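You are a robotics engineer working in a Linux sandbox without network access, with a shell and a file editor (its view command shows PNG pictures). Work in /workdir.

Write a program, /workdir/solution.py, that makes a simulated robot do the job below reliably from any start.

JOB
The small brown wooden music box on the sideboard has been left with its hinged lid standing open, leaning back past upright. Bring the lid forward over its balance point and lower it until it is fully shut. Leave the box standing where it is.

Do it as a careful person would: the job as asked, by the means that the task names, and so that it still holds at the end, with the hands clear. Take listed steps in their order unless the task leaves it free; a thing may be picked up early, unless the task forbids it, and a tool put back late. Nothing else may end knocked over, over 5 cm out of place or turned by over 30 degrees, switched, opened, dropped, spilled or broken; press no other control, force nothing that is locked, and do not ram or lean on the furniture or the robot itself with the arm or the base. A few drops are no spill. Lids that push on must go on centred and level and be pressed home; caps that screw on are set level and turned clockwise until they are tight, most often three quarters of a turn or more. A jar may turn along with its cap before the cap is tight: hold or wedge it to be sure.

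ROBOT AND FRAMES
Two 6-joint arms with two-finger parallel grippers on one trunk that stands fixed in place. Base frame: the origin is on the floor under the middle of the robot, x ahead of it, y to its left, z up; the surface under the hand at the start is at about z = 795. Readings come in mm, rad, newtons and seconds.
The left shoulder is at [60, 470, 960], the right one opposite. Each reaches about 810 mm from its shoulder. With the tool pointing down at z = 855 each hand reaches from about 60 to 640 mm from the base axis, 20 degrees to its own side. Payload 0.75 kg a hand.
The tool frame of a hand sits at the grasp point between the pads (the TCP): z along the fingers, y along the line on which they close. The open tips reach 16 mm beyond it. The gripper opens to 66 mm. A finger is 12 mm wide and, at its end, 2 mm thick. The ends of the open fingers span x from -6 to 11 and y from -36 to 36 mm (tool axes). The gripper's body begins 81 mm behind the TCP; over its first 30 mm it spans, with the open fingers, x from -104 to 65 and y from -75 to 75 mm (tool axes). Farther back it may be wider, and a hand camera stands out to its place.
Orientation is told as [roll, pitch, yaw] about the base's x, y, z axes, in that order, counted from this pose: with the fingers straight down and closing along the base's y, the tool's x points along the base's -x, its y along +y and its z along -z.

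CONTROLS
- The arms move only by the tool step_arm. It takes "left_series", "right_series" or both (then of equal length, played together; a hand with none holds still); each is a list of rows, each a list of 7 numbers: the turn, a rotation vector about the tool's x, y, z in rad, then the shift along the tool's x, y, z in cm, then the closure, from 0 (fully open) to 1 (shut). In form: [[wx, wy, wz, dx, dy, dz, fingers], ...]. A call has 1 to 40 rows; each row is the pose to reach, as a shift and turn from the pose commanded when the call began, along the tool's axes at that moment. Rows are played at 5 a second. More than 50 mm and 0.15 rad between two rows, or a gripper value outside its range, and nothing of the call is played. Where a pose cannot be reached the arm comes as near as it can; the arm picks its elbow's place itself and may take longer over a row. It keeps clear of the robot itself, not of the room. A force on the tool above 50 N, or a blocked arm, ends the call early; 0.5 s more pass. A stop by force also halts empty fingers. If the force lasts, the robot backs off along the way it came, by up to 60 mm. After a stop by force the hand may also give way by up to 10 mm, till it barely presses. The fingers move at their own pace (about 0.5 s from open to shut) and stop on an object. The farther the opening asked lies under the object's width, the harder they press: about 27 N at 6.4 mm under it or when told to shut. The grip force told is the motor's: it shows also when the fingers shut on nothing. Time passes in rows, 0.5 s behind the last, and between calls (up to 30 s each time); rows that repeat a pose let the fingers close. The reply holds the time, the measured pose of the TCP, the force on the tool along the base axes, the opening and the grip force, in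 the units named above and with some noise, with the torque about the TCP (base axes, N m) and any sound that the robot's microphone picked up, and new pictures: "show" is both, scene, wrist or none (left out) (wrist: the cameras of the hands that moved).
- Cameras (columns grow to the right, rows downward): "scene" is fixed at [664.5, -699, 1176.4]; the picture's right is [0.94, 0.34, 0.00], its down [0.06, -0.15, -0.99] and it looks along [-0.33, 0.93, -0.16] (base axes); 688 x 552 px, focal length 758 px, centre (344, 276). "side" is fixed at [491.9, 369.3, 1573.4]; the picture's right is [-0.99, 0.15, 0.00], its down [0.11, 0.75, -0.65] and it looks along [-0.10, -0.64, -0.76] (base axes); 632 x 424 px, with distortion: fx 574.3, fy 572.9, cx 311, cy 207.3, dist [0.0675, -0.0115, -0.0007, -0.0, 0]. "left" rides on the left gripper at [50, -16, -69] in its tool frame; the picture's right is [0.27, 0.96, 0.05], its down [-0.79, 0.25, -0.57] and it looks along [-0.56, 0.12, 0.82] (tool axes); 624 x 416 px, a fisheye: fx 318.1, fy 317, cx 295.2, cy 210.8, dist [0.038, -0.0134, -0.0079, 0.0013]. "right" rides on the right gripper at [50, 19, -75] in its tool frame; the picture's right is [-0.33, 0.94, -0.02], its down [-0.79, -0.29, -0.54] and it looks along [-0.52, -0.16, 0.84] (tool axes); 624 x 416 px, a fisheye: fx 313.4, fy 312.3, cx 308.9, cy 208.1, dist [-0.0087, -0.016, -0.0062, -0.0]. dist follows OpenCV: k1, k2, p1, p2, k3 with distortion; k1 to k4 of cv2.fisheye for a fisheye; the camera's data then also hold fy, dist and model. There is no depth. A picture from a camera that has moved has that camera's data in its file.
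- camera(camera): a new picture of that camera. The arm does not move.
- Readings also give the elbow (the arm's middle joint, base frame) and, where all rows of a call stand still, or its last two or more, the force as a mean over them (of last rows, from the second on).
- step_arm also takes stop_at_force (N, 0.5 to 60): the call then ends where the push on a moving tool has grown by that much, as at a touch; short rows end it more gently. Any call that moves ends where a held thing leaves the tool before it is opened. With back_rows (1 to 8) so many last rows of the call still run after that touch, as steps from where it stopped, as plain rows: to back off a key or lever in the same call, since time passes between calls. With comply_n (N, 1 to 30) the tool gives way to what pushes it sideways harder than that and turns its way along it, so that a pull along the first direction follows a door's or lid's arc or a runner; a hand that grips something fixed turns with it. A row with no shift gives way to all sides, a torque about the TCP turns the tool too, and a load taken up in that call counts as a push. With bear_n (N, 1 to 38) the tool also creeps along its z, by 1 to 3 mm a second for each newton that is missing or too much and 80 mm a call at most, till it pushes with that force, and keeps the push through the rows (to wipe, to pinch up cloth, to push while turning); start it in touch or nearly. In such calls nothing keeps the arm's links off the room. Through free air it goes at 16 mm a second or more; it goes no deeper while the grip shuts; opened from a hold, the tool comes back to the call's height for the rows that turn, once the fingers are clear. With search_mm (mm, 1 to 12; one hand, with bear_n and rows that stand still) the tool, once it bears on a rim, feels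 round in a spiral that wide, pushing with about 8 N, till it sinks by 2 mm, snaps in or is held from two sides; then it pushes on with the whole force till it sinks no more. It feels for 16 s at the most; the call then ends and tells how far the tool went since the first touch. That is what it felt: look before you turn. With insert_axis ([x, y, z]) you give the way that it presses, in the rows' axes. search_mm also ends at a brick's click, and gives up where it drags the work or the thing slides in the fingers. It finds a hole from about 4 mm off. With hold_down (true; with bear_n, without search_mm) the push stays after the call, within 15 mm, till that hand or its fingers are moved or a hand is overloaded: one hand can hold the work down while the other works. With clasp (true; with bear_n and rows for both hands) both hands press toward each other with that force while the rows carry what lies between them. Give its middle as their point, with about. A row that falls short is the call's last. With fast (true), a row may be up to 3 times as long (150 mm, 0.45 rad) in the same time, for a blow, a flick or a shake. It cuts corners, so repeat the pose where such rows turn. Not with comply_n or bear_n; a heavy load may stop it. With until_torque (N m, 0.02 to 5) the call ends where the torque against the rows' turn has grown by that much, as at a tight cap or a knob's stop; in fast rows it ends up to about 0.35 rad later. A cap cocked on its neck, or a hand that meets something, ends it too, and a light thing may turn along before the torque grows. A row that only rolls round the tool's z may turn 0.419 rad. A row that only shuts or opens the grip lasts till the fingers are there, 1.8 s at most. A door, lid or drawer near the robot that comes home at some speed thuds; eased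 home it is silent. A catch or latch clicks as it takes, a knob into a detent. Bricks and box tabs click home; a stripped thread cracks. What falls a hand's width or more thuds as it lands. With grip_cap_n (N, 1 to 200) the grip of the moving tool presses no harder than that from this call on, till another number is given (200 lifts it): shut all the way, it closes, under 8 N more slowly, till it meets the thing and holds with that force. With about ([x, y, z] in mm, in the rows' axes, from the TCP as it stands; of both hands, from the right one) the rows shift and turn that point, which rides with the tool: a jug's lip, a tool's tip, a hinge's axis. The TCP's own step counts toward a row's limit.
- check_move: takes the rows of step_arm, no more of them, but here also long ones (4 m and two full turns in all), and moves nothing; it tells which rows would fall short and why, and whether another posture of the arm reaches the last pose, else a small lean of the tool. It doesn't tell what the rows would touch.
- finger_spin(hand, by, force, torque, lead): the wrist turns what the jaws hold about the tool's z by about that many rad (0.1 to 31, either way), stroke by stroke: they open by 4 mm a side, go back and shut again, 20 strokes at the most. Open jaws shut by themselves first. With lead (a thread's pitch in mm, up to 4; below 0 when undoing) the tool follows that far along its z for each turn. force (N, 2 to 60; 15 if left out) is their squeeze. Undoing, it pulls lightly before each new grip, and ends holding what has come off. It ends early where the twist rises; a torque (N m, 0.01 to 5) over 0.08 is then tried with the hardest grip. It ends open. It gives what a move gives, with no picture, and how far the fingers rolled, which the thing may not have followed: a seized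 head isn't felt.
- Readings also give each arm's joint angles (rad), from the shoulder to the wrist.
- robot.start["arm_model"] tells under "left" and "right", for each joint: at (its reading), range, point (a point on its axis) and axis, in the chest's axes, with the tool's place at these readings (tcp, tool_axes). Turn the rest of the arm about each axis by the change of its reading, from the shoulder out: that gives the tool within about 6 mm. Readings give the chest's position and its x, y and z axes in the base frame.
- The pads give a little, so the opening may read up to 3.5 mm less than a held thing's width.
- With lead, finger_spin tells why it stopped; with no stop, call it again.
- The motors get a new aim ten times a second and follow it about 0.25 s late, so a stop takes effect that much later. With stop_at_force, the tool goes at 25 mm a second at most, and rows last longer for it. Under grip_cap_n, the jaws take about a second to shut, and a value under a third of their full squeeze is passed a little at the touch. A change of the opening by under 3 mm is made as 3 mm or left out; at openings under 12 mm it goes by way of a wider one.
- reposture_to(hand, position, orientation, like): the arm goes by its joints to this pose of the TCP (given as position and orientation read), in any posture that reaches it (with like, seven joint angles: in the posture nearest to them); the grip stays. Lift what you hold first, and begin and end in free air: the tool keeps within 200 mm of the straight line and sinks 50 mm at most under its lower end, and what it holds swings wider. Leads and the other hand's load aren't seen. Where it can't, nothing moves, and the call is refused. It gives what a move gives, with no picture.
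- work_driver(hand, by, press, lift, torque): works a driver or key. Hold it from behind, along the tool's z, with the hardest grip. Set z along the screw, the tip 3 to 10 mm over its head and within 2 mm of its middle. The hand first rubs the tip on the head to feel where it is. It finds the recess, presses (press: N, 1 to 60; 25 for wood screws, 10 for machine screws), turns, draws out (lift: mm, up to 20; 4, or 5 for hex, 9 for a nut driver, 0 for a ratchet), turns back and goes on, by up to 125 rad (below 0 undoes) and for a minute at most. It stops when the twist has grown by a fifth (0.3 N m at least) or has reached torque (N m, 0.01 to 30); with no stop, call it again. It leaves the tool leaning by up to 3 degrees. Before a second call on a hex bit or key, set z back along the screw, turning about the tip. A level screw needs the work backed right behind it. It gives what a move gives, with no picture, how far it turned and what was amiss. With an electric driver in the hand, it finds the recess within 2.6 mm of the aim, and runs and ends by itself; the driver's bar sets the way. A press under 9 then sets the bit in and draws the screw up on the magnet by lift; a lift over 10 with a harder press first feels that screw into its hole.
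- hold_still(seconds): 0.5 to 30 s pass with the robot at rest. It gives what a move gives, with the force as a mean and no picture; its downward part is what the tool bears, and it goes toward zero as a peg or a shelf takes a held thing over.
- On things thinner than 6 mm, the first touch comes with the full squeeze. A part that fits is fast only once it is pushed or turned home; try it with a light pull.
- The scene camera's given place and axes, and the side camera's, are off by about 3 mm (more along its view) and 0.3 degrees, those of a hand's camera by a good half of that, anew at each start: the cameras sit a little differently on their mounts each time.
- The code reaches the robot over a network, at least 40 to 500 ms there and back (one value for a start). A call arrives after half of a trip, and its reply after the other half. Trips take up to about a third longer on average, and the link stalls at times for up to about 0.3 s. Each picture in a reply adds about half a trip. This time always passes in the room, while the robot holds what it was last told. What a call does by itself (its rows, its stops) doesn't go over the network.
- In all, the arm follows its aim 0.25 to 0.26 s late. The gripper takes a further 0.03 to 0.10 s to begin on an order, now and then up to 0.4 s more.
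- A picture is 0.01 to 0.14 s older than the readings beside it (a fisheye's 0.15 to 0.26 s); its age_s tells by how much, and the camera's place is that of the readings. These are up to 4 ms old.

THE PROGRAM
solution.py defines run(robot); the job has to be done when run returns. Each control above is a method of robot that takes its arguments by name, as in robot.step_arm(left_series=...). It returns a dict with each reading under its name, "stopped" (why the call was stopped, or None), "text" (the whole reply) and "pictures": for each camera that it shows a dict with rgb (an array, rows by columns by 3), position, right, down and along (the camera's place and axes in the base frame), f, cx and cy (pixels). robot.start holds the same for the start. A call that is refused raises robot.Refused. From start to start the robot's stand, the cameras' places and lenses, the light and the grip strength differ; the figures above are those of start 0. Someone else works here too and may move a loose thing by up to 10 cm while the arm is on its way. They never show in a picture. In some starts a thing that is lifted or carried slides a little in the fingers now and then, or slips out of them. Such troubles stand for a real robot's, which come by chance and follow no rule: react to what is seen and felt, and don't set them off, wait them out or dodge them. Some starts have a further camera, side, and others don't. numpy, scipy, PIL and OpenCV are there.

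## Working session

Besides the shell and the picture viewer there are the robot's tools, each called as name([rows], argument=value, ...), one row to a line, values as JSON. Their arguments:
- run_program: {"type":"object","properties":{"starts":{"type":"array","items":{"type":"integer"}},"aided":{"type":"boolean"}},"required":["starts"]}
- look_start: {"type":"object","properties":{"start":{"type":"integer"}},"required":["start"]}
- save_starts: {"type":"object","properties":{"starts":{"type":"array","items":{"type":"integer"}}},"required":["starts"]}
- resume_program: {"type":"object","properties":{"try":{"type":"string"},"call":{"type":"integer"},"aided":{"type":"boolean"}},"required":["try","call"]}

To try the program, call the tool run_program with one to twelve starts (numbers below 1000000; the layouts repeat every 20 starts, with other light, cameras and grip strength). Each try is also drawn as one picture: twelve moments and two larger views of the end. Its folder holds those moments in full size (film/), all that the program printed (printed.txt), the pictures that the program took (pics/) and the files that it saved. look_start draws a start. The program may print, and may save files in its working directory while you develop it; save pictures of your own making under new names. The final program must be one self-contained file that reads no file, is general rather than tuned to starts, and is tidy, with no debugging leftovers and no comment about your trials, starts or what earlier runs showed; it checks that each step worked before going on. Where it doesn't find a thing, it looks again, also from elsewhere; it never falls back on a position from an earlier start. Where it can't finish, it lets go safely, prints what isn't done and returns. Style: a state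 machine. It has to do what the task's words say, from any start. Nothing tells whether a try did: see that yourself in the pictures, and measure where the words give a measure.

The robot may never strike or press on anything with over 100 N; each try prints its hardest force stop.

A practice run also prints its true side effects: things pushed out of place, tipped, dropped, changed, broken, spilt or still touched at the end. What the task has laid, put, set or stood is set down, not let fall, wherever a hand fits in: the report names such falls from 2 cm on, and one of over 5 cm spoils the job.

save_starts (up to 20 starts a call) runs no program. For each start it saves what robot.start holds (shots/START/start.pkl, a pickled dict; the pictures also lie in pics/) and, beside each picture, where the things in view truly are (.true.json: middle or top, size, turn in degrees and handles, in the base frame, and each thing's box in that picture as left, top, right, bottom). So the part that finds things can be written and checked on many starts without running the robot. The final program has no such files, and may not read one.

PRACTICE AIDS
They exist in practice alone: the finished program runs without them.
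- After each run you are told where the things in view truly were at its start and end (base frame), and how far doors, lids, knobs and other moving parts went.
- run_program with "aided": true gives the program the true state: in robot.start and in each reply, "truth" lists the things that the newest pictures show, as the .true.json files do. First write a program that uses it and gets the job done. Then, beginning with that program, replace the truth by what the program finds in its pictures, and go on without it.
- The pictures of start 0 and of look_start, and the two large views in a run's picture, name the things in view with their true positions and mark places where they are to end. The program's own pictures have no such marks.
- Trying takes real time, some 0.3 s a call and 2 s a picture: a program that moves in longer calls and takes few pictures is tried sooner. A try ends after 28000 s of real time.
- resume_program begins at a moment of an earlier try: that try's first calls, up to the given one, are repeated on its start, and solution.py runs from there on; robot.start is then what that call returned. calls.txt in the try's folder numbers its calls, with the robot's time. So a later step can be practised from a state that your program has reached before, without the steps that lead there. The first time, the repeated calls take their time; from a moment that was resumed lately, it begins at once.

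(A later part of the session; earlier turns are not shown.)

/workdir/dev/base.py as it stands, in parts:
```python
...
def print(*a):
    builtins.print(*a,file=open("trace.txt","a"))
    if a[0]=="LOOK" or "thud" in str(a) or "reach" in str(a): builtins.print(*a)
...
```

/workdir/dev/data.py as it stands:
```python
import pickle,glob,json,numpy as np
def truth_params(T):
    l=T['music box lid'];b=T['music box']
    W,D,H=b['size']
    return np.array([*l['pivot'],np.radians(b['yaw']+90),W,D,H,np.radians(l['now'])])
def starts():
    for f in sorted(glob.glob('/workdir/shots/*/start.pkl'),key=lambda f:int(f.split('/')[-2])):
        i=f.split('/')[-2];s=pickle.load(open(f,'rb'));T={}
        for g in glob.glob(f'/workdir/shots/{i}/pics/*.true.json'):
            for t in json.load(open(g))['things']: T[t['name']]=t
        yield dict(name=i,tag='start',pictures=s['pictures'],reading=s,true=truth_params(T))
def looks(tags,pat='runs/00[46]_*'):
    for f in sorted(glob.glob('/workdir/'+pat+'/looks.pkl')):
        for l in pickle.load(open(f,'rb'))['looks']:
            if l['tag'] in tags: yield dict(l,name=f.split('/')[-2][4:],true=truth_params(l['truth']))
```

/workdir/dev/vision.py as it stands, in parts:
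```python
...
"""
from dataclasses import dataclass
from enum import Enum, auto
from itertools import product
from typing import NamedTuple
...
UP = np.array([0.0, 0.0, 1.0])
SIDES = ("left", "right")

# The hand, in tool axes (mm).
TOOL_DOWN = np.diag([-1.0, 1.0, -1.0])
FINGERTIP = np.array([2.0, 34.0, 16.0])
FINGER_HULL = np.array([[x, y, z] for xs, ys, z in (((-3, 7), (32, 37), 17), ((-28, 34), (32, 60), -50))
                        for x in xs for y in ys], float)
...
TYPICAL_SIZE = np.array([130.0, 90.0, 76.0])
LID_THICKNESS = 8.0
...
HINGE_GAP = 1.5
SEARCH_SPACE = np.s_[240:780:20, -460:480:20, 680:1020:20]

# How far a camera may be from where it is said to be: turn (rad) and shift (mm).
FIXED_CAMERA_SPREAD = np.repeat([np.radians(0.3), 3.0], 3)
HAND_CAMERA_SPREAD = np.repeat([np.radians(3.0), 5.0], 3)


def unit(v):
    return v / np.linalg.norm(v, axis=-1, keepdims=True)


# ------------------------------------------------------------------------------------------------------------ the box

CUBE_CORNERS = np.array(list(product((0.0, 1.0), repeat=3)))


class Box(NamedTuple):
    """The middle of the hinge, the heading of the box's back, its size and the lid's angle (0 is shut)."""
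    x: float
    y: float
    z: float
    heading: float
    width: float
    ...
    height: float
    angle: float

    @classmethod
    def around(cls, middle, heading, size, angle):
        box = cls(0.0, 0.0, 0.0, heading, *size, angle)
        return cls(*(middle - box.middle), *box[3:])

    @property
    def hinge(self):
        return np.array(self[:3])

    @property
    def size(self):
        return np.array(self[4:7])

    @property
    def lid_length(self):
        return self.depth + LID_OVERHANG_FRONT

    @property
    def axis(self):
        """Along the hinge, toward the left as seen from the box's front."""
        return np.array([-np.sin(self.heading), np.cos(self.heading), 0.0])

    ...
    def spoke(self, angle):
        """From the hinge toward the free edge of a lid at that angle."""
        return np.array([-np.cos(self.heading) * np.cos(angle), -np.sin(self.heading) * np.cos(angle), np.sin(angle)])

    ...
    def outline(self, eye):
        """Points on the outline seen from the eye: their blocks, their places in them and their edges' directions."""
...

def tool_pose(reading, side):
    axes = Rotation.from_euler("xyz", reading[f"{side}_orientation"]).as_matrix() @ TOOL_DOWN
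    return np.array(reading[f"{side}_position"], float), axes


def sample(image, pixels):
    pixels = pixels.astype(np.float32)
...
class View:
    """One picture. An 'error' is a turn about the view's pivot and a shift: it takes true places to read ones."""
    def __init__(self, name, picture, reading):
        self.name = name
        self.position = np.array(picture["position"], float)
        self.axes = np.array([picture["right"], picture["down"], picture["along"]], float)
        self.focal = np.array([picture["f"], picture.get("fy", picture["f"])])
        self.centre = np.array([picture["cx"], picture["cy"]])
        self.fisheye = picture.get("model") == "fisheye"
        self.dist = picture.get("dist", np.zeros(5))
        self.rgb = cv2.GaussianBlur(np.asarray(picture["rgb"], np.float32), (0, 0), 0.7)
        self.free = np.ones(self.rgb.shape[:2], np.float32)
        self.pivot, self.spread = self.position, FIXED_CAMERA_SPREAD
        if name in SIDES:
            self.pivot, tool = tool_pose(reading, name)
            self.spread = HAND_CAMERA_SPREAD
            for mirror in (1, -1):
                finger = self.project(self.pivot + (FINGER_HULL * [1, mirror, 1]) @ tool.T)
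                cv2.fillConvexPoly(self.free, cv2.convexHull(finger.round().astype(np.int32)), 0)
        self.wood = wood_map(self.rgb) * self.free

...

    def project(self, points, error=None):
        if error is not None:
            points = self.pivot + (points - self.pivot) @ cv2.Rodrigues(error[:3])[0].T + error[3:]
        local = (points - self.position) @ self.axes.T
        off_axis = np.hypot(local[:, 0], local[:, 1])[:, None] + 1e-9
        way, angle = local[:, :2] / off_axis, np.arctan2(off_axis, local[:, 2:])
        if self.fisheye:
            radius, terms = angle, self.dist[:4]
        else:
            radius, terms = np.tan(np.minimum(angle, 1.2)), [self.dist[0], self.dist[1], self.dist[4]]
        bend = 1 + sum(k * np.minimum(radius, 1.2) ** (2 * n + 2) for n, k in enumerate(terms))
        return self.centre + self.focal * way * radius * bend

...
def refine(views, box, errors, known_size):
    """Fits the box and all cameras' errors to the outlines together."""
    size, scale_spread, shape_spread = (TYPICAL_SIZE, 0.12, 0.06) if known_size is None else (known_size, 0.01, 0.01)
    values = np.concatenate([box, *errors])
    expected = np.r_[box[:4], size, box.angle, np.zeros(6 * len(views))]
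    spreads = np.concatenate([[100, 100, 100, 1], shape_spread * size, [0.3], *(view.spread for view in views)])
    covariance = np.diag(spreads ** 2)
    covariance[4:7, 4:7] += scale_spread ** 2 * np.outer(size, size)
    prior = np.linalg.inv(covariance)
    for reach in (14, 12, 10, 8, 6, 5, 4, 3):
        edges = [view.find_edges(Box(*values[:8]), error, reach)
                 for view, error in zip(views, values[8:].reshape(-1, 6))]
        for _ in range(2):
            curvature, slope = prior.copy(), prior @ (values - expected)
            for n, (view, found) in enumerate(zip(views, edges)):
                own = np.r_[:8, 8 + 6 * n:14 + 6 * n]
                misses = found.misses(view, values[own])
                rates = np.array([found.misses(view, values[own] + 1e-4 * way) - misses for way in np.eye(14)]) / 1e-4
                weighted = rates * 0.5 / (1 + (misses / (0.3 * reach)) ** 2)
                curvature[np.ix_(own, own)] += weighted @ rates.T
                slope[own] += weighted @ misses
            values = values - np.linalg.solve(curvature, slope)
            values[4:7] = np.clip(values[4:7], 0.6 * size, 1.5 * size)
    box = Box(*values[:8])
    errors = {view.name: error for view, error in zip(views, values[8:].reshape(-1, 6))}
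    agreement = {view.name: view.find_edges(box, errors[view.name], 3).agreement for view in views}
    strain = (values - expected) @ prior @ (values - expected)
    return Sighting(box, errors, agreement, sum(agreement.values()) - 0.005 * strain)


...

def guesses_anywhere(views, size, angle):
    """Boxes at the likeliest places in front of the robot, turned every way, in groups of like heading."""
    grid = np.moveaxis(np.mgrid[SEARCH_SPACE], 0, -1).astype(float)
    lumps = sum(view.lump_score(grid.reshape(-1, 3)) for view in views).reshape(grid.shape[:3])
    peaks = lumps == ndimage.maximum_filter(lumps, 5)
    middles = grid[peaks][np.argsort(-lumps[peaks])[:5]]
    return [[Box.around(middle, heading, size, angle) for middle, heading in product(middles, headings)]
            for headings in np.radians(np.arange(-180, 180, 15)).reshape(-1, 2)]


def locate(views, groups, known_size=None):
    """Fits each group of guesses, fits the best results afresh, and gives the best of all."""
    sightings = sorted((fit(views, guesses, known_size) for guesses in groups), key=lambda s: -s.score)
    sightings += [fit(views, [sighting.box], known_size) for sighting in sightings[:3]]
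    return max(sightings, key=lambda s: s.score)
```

```bash
cd /workdir && cp dev/vision.py dev/vision_v1.py && python3 - <<'EOF'
s=open('dev/vision.py').read()

s=s.replace('''"""
from dataclasses import dataclass
''','''"""
from contextlib import suppress
from dataclasses import dataclass
''')

s=s.replace('''SIDES = ("left", "right")

# The hand, in tool axes (mm).
TOOL_DOWN = np.diag([-1.0, 1.0, -1.0])
FINGERTIP = np.array([2.0, 34.0, 16.0])
''','''
# The robot (mm, s).
SHOULDERS = {"left": np.array([60.0, 470.0, 960.0]), "right": np.array([60.0, -470.0, 960.0])}
EASY_REACH = 570.0  # from shoulder to wrist, with the elbow still bent
ROW_TIME = 0.2
ROW_TURN = 0.12
ROWS_PER_CALL = 40

# The hand, in tool axes (mm).
TOOL_DOWN = np.diag([-1.0, 1.0, -1.0])
WRIST = np.array([0.0, 0.0, -200.0])
GUNSIGHT = np.array([14.0, 0.0, 16.0])  # the hand's camera has a clear view past this point
TIP_REACH = 16.0
TIP_SPREAD = 34.0
''')

s=s.replace('''SEARCH_SPACE = np.s_[240:780:20, -460:480:20, 680:1020:20]
''','''LID_ANGLES = np.radians([0, 12, 30, 50, 72, 96])
SEARCH_SPACE = np.s_[240:780:20, -460:480:20, 680:1020:20]
SEARCH_AIMS = [np.array([500.0, y, 850.0]) for y in (0.0, 250.0, -250.0)]
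''')

s=s.replace('''HAND_CAMERA_SPREAD = np.repeat([np.radians(3.0), 5.0], 3)
''','''HAND_CAMERA_SPREAD = np.repeat([np.radians(3.0), 5.0], 3)
CORRECTED_CAMERA_SPREAD = np.repeat([np.radians(0.1), 0.5], 3)

# The stroke (mm, rad, mm/s, N).
FORK_ANGLE = np.radians(85)  # the fingers stay parallel to a lid at this angle
TOUCH_INSET = 30.0  # from the lid's free edge
TOUCH_ASIDE = 0.29  # share of the width from the lid's middle, where its knob is
HOOK_GAP = 32.0
HOVER_HEIGHT = 65.0
TIPPED_ANGLE = np.radians(62)
LOWERED_ANGLE = np.radians(20)
ARC_STEP = np.radians(5.5)
SHUT_ANGLE = np.radians(4.5)  # as fine as the cameras can tell
TRAVEL_SPEED, NEAR_SPEED, DRAW_SPEED, EASE_SPEED = 130.0, 40.0, 17.0, 2.5
EASE_STEP = 3.0
PRESS_FORCE = 11.0
MAX_SETBACKS = 6
''')

s=s.replace('''def unit(v):
    return v / np.linalg.norm(v, axis=-1, keepdims=True)
''','''class Setback(Exception):
    """A step did not work."""


class Pose(NamedTuple):
    position: np.ndarray
    axes: np.ndarray

    def shifted(self, shift):
        return Pose(self.position + shift, self.axes)


def tool_pose(reading, side):
    axes = Rotation.from_euler("xyz", reading[f"{side}_orientation"]).as_matrix() @ TOOL_DOWN
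    return Pose(np.array(reading[f"{side}_position"], float), axes)


def unit(v):
    return v / np.linalg.norm(v, axis=-1, keepdims=True)
''')
s=s.replace('''def tool_pose(reading, side):
    axes = Rotation.from_euler("xyz", reading[f"{side}_orientation"]).as_matrix() @ TOOL_DOWN
    return np.array(reading[f"{side}_position"], float), axes


''','')
s=s.replace("if name in SIDES:","if name in SHOULDERS:")
s=s.replace('''    def project(self, points, error=None):
''','''    def correct(self, error):
        """Takes a known error out of the camera's place."""
        self.position, self.axes = self.eye(error), self.axes @ cv2.Rodrigues(error[:3])[0]
        self.pivot, self.spread = self.position, CORRECTED_CAMERA_SPREAD

    def project(self, points, error=None):
''')
s=s.replace('''    @property
    def sure(self):
        return sorted(self.agreement.values())[-2] > 0.45
''','''    @property
    def witnesses(self):
        """How many cameras plainly show the box like this."""
        return sum(share > 0.45 for share in self.agreement.values())
''')
s=s.replace('''            values[4:7] = np.clip(values[4:7], 0.6 * size, 1.5 * size)
''','''            values[4:8] = np.clip(values[4:8], [*0.6 * size, -0.03], [*1.5 * size, 2.2])
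''')

s+='''

# ------------------------------------------------------------------------------------------------------------- moving

class Arm:
    """Moves one hand, always with open fingers."""

    def __init__(self, robot, side):
        self.robot, self.side, self.shoulder = robot, side, SHOULDERS[side]
        self.reading = robot.start
        self.command = self.pose
        self.trim = np.zeros(3)
        eye = np.array(robot.start["pictures"][side]["position"], float)
        self.camera = (eye - self.pose.position) @ self.pose.axes
        self.safe_eye_height = eye[2]

    @property
    def pose(self):
        return tool_pose(self.reading, self.side)

    @property
    def upward_force(self):
        return self.reading[f"{self.side}_ft_force"][2]

    @property
    def soft_up(self):
        """Upward around the shoulder. The arm gives that way, so a push along it drags nothing sideways."""
        outward = unit(self.pose.position - self.shoulder)
        return unit(UP - outward * outward[2])

    def stretch(self, pose):
        return np.linalg.norm(pose.position + pose.axes @ WRIST - self.shoulder)

    def series(self, poses):
        position, axes = self.command
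        rows = [np.r_[Rotation.from_matrix(axes.T @ pose.axes).as_rotvec(), (pose.position - position) @ axes / 10, 0]
                for pose in poses]
        return {f"{self.side}_series": np.array(rows).tolist()}

    def can_reach(self, poses):
        return "every row is in reach" in self.robot.check_move(**self.series(poses))["text"]

    def move(self, goal, speed):
        """Goes straight to the goal and comes to rest."""
        position, axes = self.command
        shift, turn = goal.position - position, Rotation.from_matrix(axes.T @ goal.axes).as_rotvec()
        count = max(1, round(np.linalg.norm(shift) / (speed * ROW_TIME)), np.ceil(np.linalg.norm(turn) / ROW_TURN))
        poses = [Pose(position + share * shift, axes @ Rotation.from_rotvec(share * turn).as_matrix())
                 for share in np.arange(1, count + 1) / count] + [goal]
        for first in range(0, len(poses), ROWS_PER_CALL):
            part = poses[first:first + ROWS_PER_CALL]
            self.reading = self.robot.step_arm(**self.series(part))
            self.command = part[-1]
            if self.reading["stopped"] or "out of reach" in self.reading["text"]:
                self.command = self.pose
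                raise Setback(f"the {self.side} arm stopped short: {self.reading['stopped'] or 'out of reach'}")

    def guide(self, goal, speed):
        """Like move, but learns from step to step how far the soft joints sag. Gives what is left of the way."""
        self.move(goal.shifted(self.trim), speed)
        rest = goal.position - self.pose.position
        self.trim = np.clip(self.trim + 0.8 * rest, -28, 28)
        return rest

    def look_at(self, target):
        """Aims the hand's camera at the target from well above, on the arm's own side."""
        level = (target - self.shoulder) * [1, 1, 0]
        eye = self.shoulder + unit(level) * np.clip(np.linalg.norm(level) - 310, 200, 450)
        eye[2] = np.clip(target[2] + 340, self.safe_eye_height, self.safe_eye_height + 120)
        turn, _ = Rotation.align_vectors([unit(target - eye), np.cross(UP, unit(level))],
                                         [unit(GUNSIGHT - self.camera), [0, 1, 0]], weights=[1000, 1])
        self.move(Pose(eye - turn.apply(self.camera), turn.as_matrix()), TRAVEL_SPEED)


class Fork(NamedTuple):
    """An open hand astride the lid, beside the knob, leaning along the hinge toward its own side."""
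    arm: Arm
    box: Box
    lean: float

    def pose(self, angle, gap=0.0):
        """Puts the rear fingertip that far off the top face of a lid at that angle."""
        box = self.box
        aside = box.axis * np.sign(box.axis[1] * self.arm.shoulder[1])
        x = np.cos(self.lean) * aside - np.sin(self.lean) * box.spoke(FORK_ANGLE)
        z = -np.sin(self.lean) * aside - np.cos(self.lean) * box.spoke(FORK_ANGLE)
        tip = (box.hinge + (box.lid_length - TOUCH_INSET) * box.spoke(angle)
               + (LID_THICKNESS + gap) * box.outward(angle) + TOUCH_ASIDE * box.width * aside)
        return Pose(tip - TIP_REACH * z - TIP_SPREAD * box.outward(FORK_ANGLE), np.c_[x, np.cross(z, x), z])

    @property
    def first_angle(self):
        return max(self.box.angle, LOWERED_ANGLE)

    def hook_pose(self, height):
        return self.pose(self.first_angle, HOOK_GAP).shifted(height * UP)

    @property
    def path(self):
        return [self.hook_pose(HOVER_HEIGHT), self.hook_pose(0), *map(self.pose, np.linspace(self.first_angle, 0, 6))]

    @property
    def effort(self):
        """Ranks forks: within easy reach first, then as upright as may be, to stay above the things around."""
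        stretch = self.arm.stretch(self.hook_pose(HOVER_HEIGHT))
        return max(stretch, EASY_REACH), self.lean, stretch


# ------------------------------------------------------------------------------------------------------------ the job

class State(Enum):
    SURVEY = auto()
    HOVER = auto()
    HOOK = auto()
    TIP = auto()
    LOWER = auto()
    EASE = auto()
    VERIFY = auto()
    BACK_OFF = auto()
    GIVE_UP = auto()
    END = auto()


class Job:
    """Each state is a method that gives the next state, or raises Setback."""

    def __init__(self, robot):
        self.robot = robot
        self.arms = {side: Arm(robot, side) for side in SHOULDERS}
        self.cameras = list(robot.start["pictures"])
        views = [View(name, picture, robot.start) for name, picture in robot.start["pictures"].items()]
        self.aim = locate(views, guesses_anywhere(views, LID_ANGLES[-1:])).box.middle
        self.sighting = None
        self.fork = None  # set while a hand is near the box
        self.fork_angle = None
        self.lid_touched = False

    def run(self):
        state, setbacks = State.SURVEY, 0
        while state is not State.END:
            try:
                state = getattr(self, state.name.lower())()
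            except (Setback, self.robot.Refused) as setback:
                print(f"{state.name}: {setback}")
                setbacks += 1
                state = State.BACK_OFF if setbacks < MAX_SETBACKS else State.GIVE_UP

    def survey(self):
        """Finds the box with all cameras; if need be, from other places too."""
        angles = LID_ANGLES if self.lid_touched else LID_ANGLES[-1:]
        for aim in [self.aim, *SEARCH_AIMS]:
            for _ in range(2):
                views = self.look_at(aim)
                sighting = locate(views, guesses_anywhere(views, angles))
                if sighting.witnesses >= 2 and np.linalg.norm(sighting.box.middle - aim) < 80:
                    self.sighting, self.aim = sighting, sighting.box.middle
                    print(f"The box is at {self.aim.round()}, its lid at {np.degrees(sighting.box.angle):.0f} degrees.")
                    return State.HOVER
                aim = sighting.box.middle
        print("The music box was not found.")
        return State.GIVE_UP

    def hover(self):
        """Brings the better placed hand over the lid."""
        forks = [Fork(arm, self.sighting.box, lean)
                 for arm in self.arms.values() for lean in np.radians(range(10, 60, 5))]
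        forks.sort(key=lambda fork: fork.effort)
        self.fork = next((fork for fork in forks if fork.arm.can_reach(fork.path)), None)
        if self.fork is None:
            raise Setback("neither hand reaches the lid")
        self.fork.arm.move(self.fork.hook_pose(HOVER_HEIGHT), TRAVEL_SPEED)
        self.expect_lid(self.fork.box.angle, np.radians(8))
        return State.HOOK

    def hook(self):
        """Lowers the open fingers on both sides of the lid."""
        fork = self.fork
        fork.arm.trim = np.zeros(3)
        for height in np.linspace(HOVER_HEIGHT, 0, 9):
            rest = fork.arm.guide(fork.hook_pose(height), NEAR_SPEED)
            if height < 0.7 * HOVER_HEIGHT and rest[2] < -8:
                raise Setback("the fingers met something on their way down")
        self.expect_lid(fork.box.angle, np.radians(8))
        return State.TIP

    def tip(self):
        """Brings the lid forward over its balance point."""
        self.lid_touched, self.fork_angle = True, self.fork.first_angle
        for gap in np.linspace(HOOK_GAP, 0, 7)[1:]:
            self.fork.arm.guide(self.fork.pose(self.fork_angle, gap), DRAW_SPEED)
        self.draw_lid(TIPPED_ANGLE)
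        return State.LOWER

    def lower(self):
        self.draw_lid(LOWERED_ANGLE)
        return State.EASE

    def ease(self):
        """Creeps down until the lid, lying on the box, holds the finger up."""
        arm, shut_height = self.fork.arm, self.fork.pose(0.0).position[2]
        down, heights = -arm.soft_up, [np.inf] * 3 + [arm.pose.position[2]]
        while heights[-1] > shut_height - 25:
            arm.move(arm.command.shifted(EASE_STEP * down), EASE_SPEED)
            heights.append(arm.pose.position[2])
            pressing = heights[-3] - heights[-1] < 1 and arm.upward_force > PRESS_FORCE
            if pressing or heights[-5] - heights[-1] < 1.5:
                return State.VERIFY
        raise Setback("the finger did not feel the lid come home")

    def verify(self):
        """Takes the hand away and looks whether the lid stays shut."""
        self.lift_hand()
        sighting = track(self.look_at(self.aim), self.sighting.box)
        if sighting.witnesses < 2:
            raise Setback("the box is not plain to see")
        if sighting.box.angle > SHUT_ANGLE:
            raise Setback(f"the lid is still open by {np.degrees(sighting.box.angle):.0f} degrees")
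        shift = np.linalg.norm((sighting.box.middle - self.sighting.box.middle)[:2])
        print(f"Done: the lid is shut, and the box is seen within {np.ceil(shift):.0f} mm of where it stood.")
        return State.END

    def back_off(self):
        self.lift_hand()
        return State.SURVEY

    def give_up(self):
        with suppress(Setback, self.robot.Refused):
            self.lift_hand()
            for arm in self.arms.values():
                arm.look_at(self.aim)
        print("Not done: the lid of the music box is not known to be shut.")
        return State.END

    def view(self, name):
        reading = self.arms[name].reading if name in self.arms else None
        return View(name, self.robot.camera(camera=name)["pictures"][name], reading)

    def look_at(self, target):
        for arm in self.arms.values():
            arm.look_at(target)
        return [self.view(name) for name in self.cameras]

    def expect_lid(self, angle, tolerance):
        """Checks, with the cameras that have not moved, that the box is in its place and the lid at that angle."""
        views = [self.view(name) for name in self.cameras if name != self.fork.arm.side]
        for view in views:
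            view.correct(self.sighting.errors[view.name])
        before, now = self.sighting.box, track(views, self.sighting.box)
        if not now.witnesses:
            raise Setback("the box is no longer seen where it was")
        if np.linalg.norm(now.box.hinge - before.hinge) > 12 or abs(now.box.heading - before.heading) > 0.12:
            raise Setback("the box has moved")
        if abs(now.box.angle - angle) > tolerance:
            raise Setback(f"the lid is at {np.degrees(now.box.angle):.0f} degrees, not {np.degrees(angle):.0f}")

    def draw_lid(self, angle):
        """Draws the lid along its arc down to that angle, unless it is lower already."""
        if self.fork_angle <= angle:
            return
        while self.fork_angle > angle:
            self.fork_angle = max(self.fork_angle - ARC_STEP, angle)
            self.fork.arm.guide(self.fork.pose(self.fork_angle), DRAW_SPEED)
        self.expect_lid(angle, np.radians(24))

    def lift_hand(self):
        """Lifts the working hand off the lid, and higher than an open lid stands."""
        if self.fork is None:
            return
        arm, clear_height = self.fork.arm, self.fork.pose(FORK_ANGLE).position[2] + HOVER_HEIGHT
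        arm.move(arm.command.shifted(40 * arm.soft_up), NEAR_SPEED)
        arm.move(arm.command.shifted(max(clear_height - arm.pose.position[2], 0) * UP), TRAVEL_SPEED)
        self.fork = None


def run(robot):
    Job(robot).run()
'''
s=s.replace('''def guesses_anywhere(views, size, angle):
    """Boxes at the likeliest places in front of the robot, turned every way, in groups of like heading."""''','''def guesses_anywhere(views, angles):
    """Boxes at the likeliest places in front of the robot, turned every way, in groups of like heading and angle."""''')
s=s.replace('''    return [[Box.around(middle, heading, size, angle) for middle, heading in product(middles, headings)]
            for headings in np.radians(np.arange(-180, 180, 15)).reshape(-1, 2)]''','''    return [[Box.around(middle, heading, TYPICAL_SIZE, angle) for middle, heading in product(middles, headings)]
            for headings in np.radians(np.arange(-180, 180, 15)).reshape(-1, 2) for angle in angles]''')
s=s.replace('''    return max(sightings, key=lambda s: s.score)
''','''    return max(sightings, key=lambda s: s.score)


def track(views, box):
    """Finds a known box again near its place, with the lid at any angle."""
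    return locate(views, [[box._replace(angle=angle)] for angle in LID_ANGLES], box.size)
''')
open('dev/final.py','w').write(s)
EOF
cat > dev/ttrack.py <<'EOF'
import sys,time;sys.path.insert(0,'dev')
from data import *
from final import *
np.set_printoptions(suppress=True,precision=1,linewidth=200)
drop=sys.argv[1:]
for l in looks(['survey','hover','hook','at50','at10','press']):
    t=time.time();views=[View(c,p,l['reading']) for c,p in l['pictures'].items() if c not in drop];side=l['side']
    if l['tag']=='survey': s0=s=locate(views,guesses_anywhere(views,LID_ANGLES[-1:]));print();d=np.array(s.box)-l['true']
    else:
        views=[v for v in views if v.name!=side]
        for v in views: v.correct(s0.errors[v.name])
        s=track(views,s0.box);d=np.array(s.box)-np.array(s0.box);d[7]=s.box.angle-l['true'][7]
    d[[3,7]]=(np.degrees(d[[3,7]])+180)%360-180
    print(l['name'],side,l['tag'],d[[0,1,2,3,7]],s.witnesses,' '.join('%s %.2f'%(k[:2],a) for k,a in s.agreement.items()),'%.1fs'%(time.time()-t))
EOF
(OMP_NUM_THREADS=1 python3 dev/ttrack.py > /tmp/a.txt &  OMP_NUM_THREADS=1 python3 dev/ttrack.py side > /tmp/b.txt; wait); cat /tmp/a.txt | cut -c6-; cat /tmp/b.txt | cut -c6-
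```

```text
17 right survey [ 3.   0.2  1.9  0.8 -0. ] 4 sc 0.77 ri 0.75 le 0.88 si 0.77 2.7s
17 right hover [-0.1 -0.1  0.1  0.   0.2] 3 sc 0.71 le 0.87 si 0.77 1.1s
17 right hook [-0.1 -0.1  0.3  0.1  0.2] 3 sc 0.67 le 0.83 si 0.76 1.1s
17 right at50 [-0.4  0.3  1.6  0.1 -0.1] 2 sc 0.44 le 0.79 si 0.81 1.1s
17 right at10 [-0.5  0.4  1.  -0.2  0.5] 3 sc 0.67 le 0.61 si 0.86 1.0s
17 right press [-0.4  0.3  0.8 -0.1  0.7] 3 sc 0.68 le 0.58 si 0.82 1.0s

27 right survey [ 0.8 -3.  -3.9  0.  -0.4] 4 sc 0.55 ri 0.81 le 0.91 si 0.89 2.5s
27 right hover [ 0.1 -0.3 -0.4 -0.  -0.4] 3 sc 0.56 le 0.92 si 0.75 1.0s
27 right hook [ 0.  -0.3 -0.3 -0.  -0.4] 3 sc 0.53 le 0.83 si 0.72 1.0s
27 right at50 [-3.1 -1.1  1.4 -2.1 -0.2] 3 sc 0.49 le 0.89 si 0.71 1.0s
27 right at10 [-3.2 -1.2  1.2 -2.2 -0.1] 3 sc 0.60 le 0.93 si 0.78 1.0s
27 right press [-1.8  0.4  0.4 -2.2 -0.1] 3 sc 0.62 le 0.68 si 0.82 1.0s

38 left survey [ 1.7 -8.3 -4.6  0.5 -0.8] 4 sc 0.54 ri 0.82 le 0.61 si 0.82 2.5s
38 left hover [-0.1 -0.2 -0.2 -0.  -0.6] 3 sc 0.55 ri 0.81 si 0.72 1.0s
38 left hook [ 0.   0.1 -0.4 -0.1 -0.5] 3 sc 0.54 ri 0.72 si 0.52 1.0s
38 left at50 [-0.1  0.1  2.3 -0.   0. ] 3 sc 0.49 ri 0.58 si 0.76 1.0s
38 left at10 [ 0.4 -0.9  1.7 -0.2  0.8] 2 sc 0.42 ri 0.54 si 0.81 1.0s
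38 left press [ 0.4 -0.9  1.2 -0.1  0.6] 1 sc 0.42 ri 0.38 si 0.85 1.0s

9 right survey [ 1.1  8.6 -7.6 -0.1 -0.1] 4 sc 0.50 ri 0.72 le 0.83 si 0.88 2.6s
9 right hover [ 0.3 -0.1 -0.2  0.1 -0. ] 3 sc 0.51 le 0.86 si 0.80 1.1s
9 right hook [ 0.4 -0.  -0.1  0.1  0. ] 3 sc 0.50 le 0.79 si 0.79 1.1s
9 right at50 [ 1.2  0.1  1.6  0.3 -0.5] 3 sc 0.53 le 0.77 si 0.71 1.1s
9 right at10 [ 0.3 -1.   1.  -0.1  0.5] 2 sc 0.45 le 0.78 si 0.84 1.1s
9 right press [ 0.1 -1.   0.5 -0.   0.6] 2 sc 0.42 le 0.74 si 0.84 1.0s

120 right survey [-0.3 -1.2 -0.9  0.7  0.1] 4 sc 0.85 ri 0.79 le 0.88 si 0.80 2.5s
120 right hover [ 0.1 -0.1 -0.2  0.1 -0. ] 3 sc 0.85 le 0.88 si 0.66 1.1s
120 right hook [0.1 0.1 0.3 0.1 0.1] 3 sc 0.84 le 0.84 si 0.69 1.1s
120 right press [ 0.  -0.3  0.8 -0.2  0.7] 3 sc 0.78 le 0.82 si 0.70 1.0s

121 right survey [-1.4 -0.8 -3.3  0.1 -0.3] 4 sc 0.74 ri 0.80 le 0.85 si 0.92 2.6s
121 right hover [ 0.1 -0.1 -0.1  0.  -0.3] 3 sc 0.74 le 0.85 si 0.92 1.1s
121 right hook [ 0.2 -0.1  0.5  0.5 -0.5] 3 sc 0.47 le 0.81 si 0.89 1.0s
121 right press [ 0.2 -0.1  0.6  0.3  0.5] 3 sc 0.57 le 0.59 si 0.72 1.0s

122 right survey [ 0.2  0.3 -0.2 -0.1 -0.2] 4 sc 0.64 ri 0.90 le 0.91 si 0.92 2.5s
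122 right hover [ 0.  -0.  -0.2 -0.1 -0.3] 3 sc 0.65 le 0.91 si 0.89 1.1s
122 right hook [ 0.1 -0.  -0.3  0.  -0.2] 3 sc 0.57 le 0.82 si 0.83 1.1s
122 right press [ 0.5  0.3  0.3 -0.2  0.6] 3 sc 0.47 le 0.86 si 0.85 1.0s

124 right survey [ -0.    2.1 -10.   -0.5   0.8] 4 sc 0.69 ri 0.66 le 0.81 si 0.67 2.5s
124 right hover [ 0.  -0.2 -0.3 -0.   0.9] 3 sc 0.69 le 0.83 si 0.67 1.1s
124 right hook [ 0.3 -0.2 -0.2  0.1  0.6] 3 sc 0.59 le 0.72 si 0.64 1.1s
124 right press [ 0.5 -0.1  1.6  0.2  3.1] 3 sc 0.60 le 0.48 si 0.58 1.0s

125 left survey [ 0.5  1.9 -2.8  0.3 -0.9] 4 sc 0.58 ri 0.82 le 0.79 si 0.83 2.5s
125 left hover [-0.  -0.4 -0.2  0.2 -0.7] 3 sc 0.54 ri 0.80 si 0.54 1.0s
125 left hook [ 0.3 -0.7  0.1  0.1 -0.6] 2 sc 0.58 ri 0.72 si 0.33 1.0s
125 left press [ 0.9 -0.9  0.1  0.2  1. ] 3 sc 0.54 ri 0.46 si 0.83 1.0s

126 right survey [-8.1  0.9 -5.4 -0.6  0.6] 4 sc 0.88 ri 0.86 le 0.93 si 0.74 2.6s
126 right hover [-0.3  0.2  0.1 -0.   1.2] 3 sc 0.90 le 0.92 si 0.75 1.1s
126 right hook [-0.1 -0.2  0.  -0.1  1. ] 3 sc 0.84 le 0.87 si 0.73 1.0s
126 right press [ 2.8  1.8 -0.7  0.2  1. ] 3 sc 0.86 le 0.70 si 0.80 1.0s

128 left survey [ 3.   0.2 -1.4  0.3  0.4] 4 sc 0.71 ri 0.87 le 0.78 si 0.78 2.5s
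128 left hover [-0.1 -0.2  0.4  0.   0.4] 3 sc 0.72 ri 0.87 si 0.78 1.1s
128 left hook [-0.1 -0.2  0.4  0.   0.5] 3 sc 0.57 ri 0.77 si 0.72 1.0s
128 left press [ 0.1 -0.9  0.8  0.2  0.4] 3 sc 0.61 ri 0.55 si 0.75 1.0s

131 left survey [-5.1 -4.3 -4.9  0.   0.4] 4 sc 0.78 ri 0.91 le 0.87 si 0.81 2.5s
131 left hover [-0.2 -0.2  0.3  0.1  0.8] 3 sc 0.79 ri 0.89 si 0.76 1.0s
131 left hook [-0.1  0.   0.3  0.1  1.3] 3 sc 0.74 ri 0.89 si 0.61 1.0s
131 left press [ 3.6 -3.3  0.8 -0.   1.7] 3 sc 0.78 ri 0.88 si 0.79 1.0s

132 right survey [ 1.5 -0.9  2.4  0.6 -0.7] 4 sc 0.87 ri 0.79 le 0.92 si 0.91 2.6s
132 right hover [ 0.2 -0.3 -0.   0.1 -0.7] 3 sc 0.87 le 0.93 si 0.81 1.1s
132 right hook [ 0.2 -0.2 -0.1  0.1 -0.7] 3 sc 0.83 le 0.92 si 0.79 1.1s
132 right press [ 0.4  0.1  0.9 -0.2 -0. ] 3 sc 0.69 le 0.79 si 0.78 1.1s

134 right survey [ 0.9  2.3 -4.5 -0.2 -0.3] 4 sc 0.68 ri 0.72 le 0.74 si 0.71 2.6s
134 right hover [ 0.1 -0.   0.   0.  -0.3] 3 sc 0.68 le 0.74 si 0.54 1.1s
134 right hook [ 0.2 -0.   0.1  0.2 -0.3] 2 sc 0.60 le 0.78 si 0.41 1.1s
134 right press [-0.3 -1.2  2.1 -0.2 -0.5] 3 sc 0.53 le 0.49 si 0.79 1.0s

136 left survey [-1.1 -5.  -4.9  0.3  0.7] 4 sc 0.48 ri 0.71 le 0.66 si 0.80 2.6s
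136 left hover [-0.1 -0.3  0.1  0.1  0.8] 3 sc 0.49 ri 0.72 si 0.80 1.1s
136 left hook [-0.2 -0.4  0.1  0.2  1. ] 2 sc 0.39 ri 0.66 si 0.74 1.1s
136 left press [ 0.2 -2.   4.2  0.4  0.1] 2 sc 0.41 ri 0.55 si 0.79 1.1s

139 right survey [-4.2 -0.7  0.1 -0.3  0.2] 4 sc 0.82 ri 0.87 le 0.85 si 0.78 2.6s
139 right hover [-0.   0.  -0.1  0.1  0.2] 3 sc 0.82 le 0.85 si 0.79 1.0s
139 right hook [-0.   0.   0.1  0.1  0.1] 3 sc 0.69 le 0.74 si 0.65 1.0s
139 right press [-0.5 -0.2 -0.4 -0.6 -0.1] 3 sc 0.71 le 0.74 si 0.71 1.0s

17 right survey [ 5.5  0.5 -1.3  0.7 -0.7] 3 sc 0.77 ri 0.76 le 0.89 2.1s
17 right hover [ 0.1 -0.1 -0.   0.1 -0.7] 2 sc 0.72 le 0.88 0.8s
17 right hook [ 0.1 -0.1  0.1  0.2 -0.6] 2 sc 0.67 le 0.84 0.8s
17 right at50 [ 0.5  0.4  1.8  1.  -0.2] 1 sc 0.43 le 0.81 0.8s
17 right at10 [0.1 0.3 0.9 0.6 1. ] 2 sc 0.67 le 0.61 0.7s
17 right press [0.2 0.2 0.8 0.6 1.1] 2 sc 0.67 le 0.58 0.7s

27 right survey [-2.  -2.2  5.3  0.8 -0.1] 3 sc 0.48 ri 0.81 le 0.92 1.9s
27 right hover [-0.4  0.3  0.5  0.   0.2] 2 sc 0.48 le 0.92 0.7s
27 right hook [-0.4  0.4  0.6  0.3  0.2] 2 sc 0.49 le 0.83 0.7s
27 right at50 [-3.5 -0.3  2.  -2.5 -1. ] 1 sc 0.38 le 0.86 0.7s
27 right at10 [-4.8  1.1  4.  -3.  -1. ] 2 sc 0.54 le 0.94 0.7s
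27 right press [-3.3  0.7 -0.5 -2.9  0.3] 2 sc 0.53 le 0.70 0.7s

38 left survey [ 5.5 -8.9 -0.3  0.  -0.3] 3 sc 0.55 ri 0.82 le 0.63 1.9s
38 left hover [-0.   0.  -0.2 -0.  -0.2] 2 sc 0.55 ri 0.83 0.7s
38 left hook [ 0.1 -0.1 -0.2 -0.  -0.2] 2 sc 0.55 ri 0.73 0.7s
38 left at50 [-0.1  0.5  1.8  0.1 -0.1] 2 sc 0.49 ri 0.59 0.7s
38 left at10 [ 0.2 -0.8  2.  -0.1  0.3] 1 sc 0.43 ri 0.55 0.7s
38 left press [ 0.  -1.1  1.3  0.  -0.1] 0 sc 0.43 ri 0.38 0.7s

9 right survey [-0.7 11.9 -8.7 -0.6  0.4] 3 sc 0.51 ri 0.72 le 0.84 1.9s
9 right hover [ 0.1  0.2 -0.   0.   0.4] 2 sc 0.52 le 0.84 0.7s
9 right hook [0.3 0.5 0.2 0.1 0.6] 2 sc 0.50 le 0.79 0.7s
9 right at50 [ 1.4  0.4  2.4  0.3 -0.4] 2 sc 0.52 le 0.81 0.7s
9 right at10 [-0.  -1.6  0.5 -0.1  0.5] 1 sc 0.45 le 0.77 0.7s
9 right press [-0.1 -1.4  0.  -0.1  0.9] 1 sc 0.42 le 0.76 0.7s

120 right survey [-0.7  1.1 -0.7  1.   0.4] 3 sc 0.85 ri 0.76 le 0.88 2.0s
120 right hover [ 0.2 -0.3 -0.3  0.1  0.2] 2 sc 0.85 le 0.88 0.7s
120 right hook [-0.   0.3  0.6  0.1  0.2] 2 sc 0.83 le 0.85 0.7s
120 right press [-0.8  1.2  2.5 -0.2 -0.1] 2 sc 0.79 le 0.84 0.7s

121 right survey [-1.9  2.1 -5.9 -0.1 -0.2] 3 sc 0.75 ri 0.79 le 0.86 1.9s
121 right hover [ 0.1  0.   0.  -0.  -0.1] 2 sc 0.74 le 0.86 0.7s
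121 right hook [ 1.3 -0.5 -1.2  1.2 -2.2] 1 sc 0.34 le 0.81 0.7s
121 right press [ 0.2 -0.6  0.8  0.3  0.3] 2 sc 0.57 le 0.57 0.7s

122 right survey [ 1.2 -1.1 -2.3 -0.  -0.1] 3 sc 0.64 ri 0.90 le 0.91 1.8s
122 right hover [ 0.1 -0.1 -0.3 -0.1 -0.3] 2 sc 0.65 le 0.91 0.7s
122 right hook [ 0.1  0.2 -0.3  0.1  0.2] 2 sc 0.57 le 0.82 0.7s
122 right press [-0.1  1.9  1.4 -0.1 -0. ] 2 sc 0.47 le 0.86 0.7s

124 right survey [ -1.8   1.  -10.9  -0.5   0.9] 3 sc 0.69 ri 0.66 le 0.82 1.9s
124 right hover [ 0.  -0.2 -0.3 -0.1  1.1] 2 sc 0.69 le 0.83 0.7s
124 right hook [ 0.2 -0.3 -0.4  0.   0.9] 2 sc 0.59 le 0.74 0.7s
124 right press [ 0.4 -0.3  1.9 -0.   2.7] 2 sc 0.60 le 0.47 0.7s

125 left survey [-0.8 -0.7 -0.6  0.1 -0.9] 3 sc 0.58 ri 0.83 le 0.79 1.9s
125 left hover [-0.2 -0.1 -0.1  0.  -0.5] 2 sc 0.55 ri 0.81 0.7s
125 left hook [-0.1 -0.4  0.3 -0.  -0.4] 2 sc 0.57 ri 0.73 0.7s
125 left press [ 1.6 -7.4  4.1  0.2  0.4] 2 sc 0.50 ri 0.46 0.7s

126 right survey [-8.9  3.9 -7.9 -0.5  0.8] 3 sc 0.89 ri 0.87 le 0.93 1.9s
126 right hover [-0.1 -0.1 -0.2 -0.1  1.8] 2 sc 0.90 le 0.91 0.7s
126 right hook [ 0.1 -0.2 -0.1 -0.2  1.2] 2 sc 0.84 le 0.87 0.7s
126 right press [ 2.8  1.3 -0.5 -0.   1.1] 2 sc 0.86 le 0.74 0.7s

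128 left survey [ 1.9 -0.7 -7.2  0.4 -0.6] 3 sc 0.71 ri 0.87 le 0.79 1.9s
128 left hover [-0.  -0.2  0.3 -0.  -0.4] 2 sc 0.71 ri 0.87 0.7s
128 left hook [ 0.  -0.3  0.3 -0.1 -0.3] 2 sc 0.57 ri 0.77 0.7s
128 left press [ 0.4 -1.  -0.  -0.2  0.9] 2 sc 0.61 ri 0.54 0.7s

131 left survey [-9.2 -4.9 -9.1  0.2  1.2] 3 sc 0.79 ri 0.91 le 0.85 1.9s
131 left hover [-0.2 -0.1  0.3  0.1  2. ] 2 sc 0.79 ri 0.90 0.7s
131 left hook [-0.1 -0.1  0.5  0.1  1.8] 2 sc 0.73 ri 0.88 0.7s
131 left press [ 3.7 -3.3  1.1  0.1  1.7] 2 sc 0.78 ri 0.89 0.7s

132 right survey [ 0.1  1.8  1.4  0.8 -1.1] 3 sc 0.87 ri 0.79 le 0.92 1.9s
132 right hover [ 0.5 -0.7 -0.7  0.1 -0.9] 2 sc 0.87 le 0.93 0.7s
132 right hook [ 0.6 -0.6 -0.4  0.1 -1.3] 2 sc 0.83 le 0.92 0.7s
132 right press [ 0.5 -0.2  1.1 -0.5 -0. ] 2 sc 0.70 le 0.79 0.7s

134 right survey [ 1.4  2.7 -7.1 -0.3 -0.2] 3 sc 0.68 ri 0.72 le 0.75 1.9s
134 right hover [ 0.2  0.  -0.1 -0.  -0.2] 2 sc 0.68 le 0.75 0.7s
134 right hook [ 0.1 -0.   0.1  0.2 -0.2] 2 sc 0.60 le 0.79 0.7s
134 right press [-0.6 -1.6  2.2 -0.3 -0.7] 2 sc 0.54 le 0.52 0.7s

136 left survey [ -1.2  -4.5 -12.2   0.3   0.2] 3 sc 0.50 ri 0.68 le 0.71 1.9s
136 left hover [-0.  -0.1  0.2  0.1  0.4] 2 sc 0.48 ri 0.72 0.7s
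136 left hook [-0.2 -0.3  0.2  0.2  0.5] 1 sc 0.38 ri 0.64 0.7s
136 left press [-0.7 -1.8  4.   0.4 -0. ] 1 sc 0.38 ri 0.52 0.7s

139 right survey [-3.7  0.9 -1.7 -0.6  0.3] 3 sc 0.82 ri 0.88 le 0.86 1.8s
139 right hover [ 0.2 -0.1 -0.4  0.   0.3] 2 sc 0.83 le 0.87 0.7s
139 right hook [ 0.3  0.  -0.1  0.1  0.2] 2 sc 0.69 le 0.77 0.7s
139 right press [-0.2 -0.6 -0.1 -0.3  0. ] 2 sc 0.71 le 0.74 0.7s
```

```bash
cd /workdir && python3 - <<'EOF'
s=open('dev/final.py').read()
s=s.replace('''    @property
    def witnesses(self):
        """How many cameras plainly show the box like this."""
        return sum(share > 0.45 for share in self.agreement.values())
''','''    def witnesses(self, share):
        """How many cameras show more than that share of the outline."""
        return sum(agreement > share for agreement in self.agreement.values())
''')
s=s.replace("sighting.witnesses >= 2","sighting.witnesses(PLAINLY_SEEN) >= 2").replace("sighting.witnesses < 2","sighting.witnesses(PLAINLY_SEEN) < 2").replace("not now.witnesses:","not now.witnesses(PARTLY_SEEN):")
s=s.replace('''for y in (0.0, 250.0, -250.0)]
''','''for y in (0.0, 250.0, -250.0)]
PLAINLY_SEEN, PARTLY_SEEN = 0.45, 0.3  # shares of the outline
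''')
open('dev/final.py','w').write(s)
EOF
cat > dev/wrap.py <<'EOF'


# ---- dev wrapper
import pickle
class Tracer:
    def __init__(s, robot, drop=()):
        s.r=robot; s.Refused=robot.Refused; s.start=dict(robot.start)
        s.start['pictures']={k:v for k,v in robot.start['pictures'].items() if k not in drop}
        s.job=None; s.pics=[]; s.state=''
    def log(s,*a): print(*a,file=open('trace.txt','a'))
    def camera(s,**k):
        r=s.r.camera(**k); s.pics.append((s.state,r,{n:a.reading for n,a in s.job.arms.items()})); return r
    def check_move(s,**k):
        r=s.r.check_move(**k); s.log('check',list(k),r['text']); return r
    def step_arm(s,**k):
        r=s.r.step_arm(**k); side=[n for n in k if n.endswith('series')][0][:-7]
        c=s.job.arms[side].command; row=np.array(k[side+'_series'][-1]); cp=c.position+c.axes@row[3:6]*10
        T={t['name']:t for t in r.get('truth') or []}
        extra=[l for l in r['text'].split('\n') if not l.startswith(('left_','right_','chest','t:')) and 'allow' not in l]
        p=np.array(r[side+'_position'])
        s.log(s.state,side[0],'t',r['t'],'p',p,'err',(p-cp).round(1),'F',r[side+'_ft_force'],'lid',T.get('music box lid',{}).get('now'),T.get('music box',{}).get('centre'),T.get('music box',{}).get('yaw'),extra)
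        if extra: print(s.state,extra)
        return r
def run(robot):
    np.set_printoptions(suppress=True,linewidth=200)
    t=Tracer(robot,DROP); job=Job(t); t.job=job
    t.log('aim',job.aim.round())
    for st in State:
        n=st.name.lower()
        if hasattr(job,n):
            def w(f=getattr(job,n),n=n):
                t.state=n; r=f()
                if n=='survey' and job.sighting: t.log('box',np.round(job.sighting.box,2),job.sighting.agreement)
                if n=='hover': print(job.fork.arm.side,'lean',np.degrees(job.fork.lean).round(),'cams',len(job.cameras))
                return r
            setattr(job,n,w)
    job.run()
    pickle.dump(dict(start=robot.start,pics=t.pics),open('pics.pkl','wb'))
EOF
(cat dev/final.py dev/wrap.py; echo "DROP=()") > solution.py; python3 -c "import solution"; awk 'length>120' dev/final.py; python3 -m pyflakes dev/final.py
```

```text
python3.13: No module named pyflakes
```

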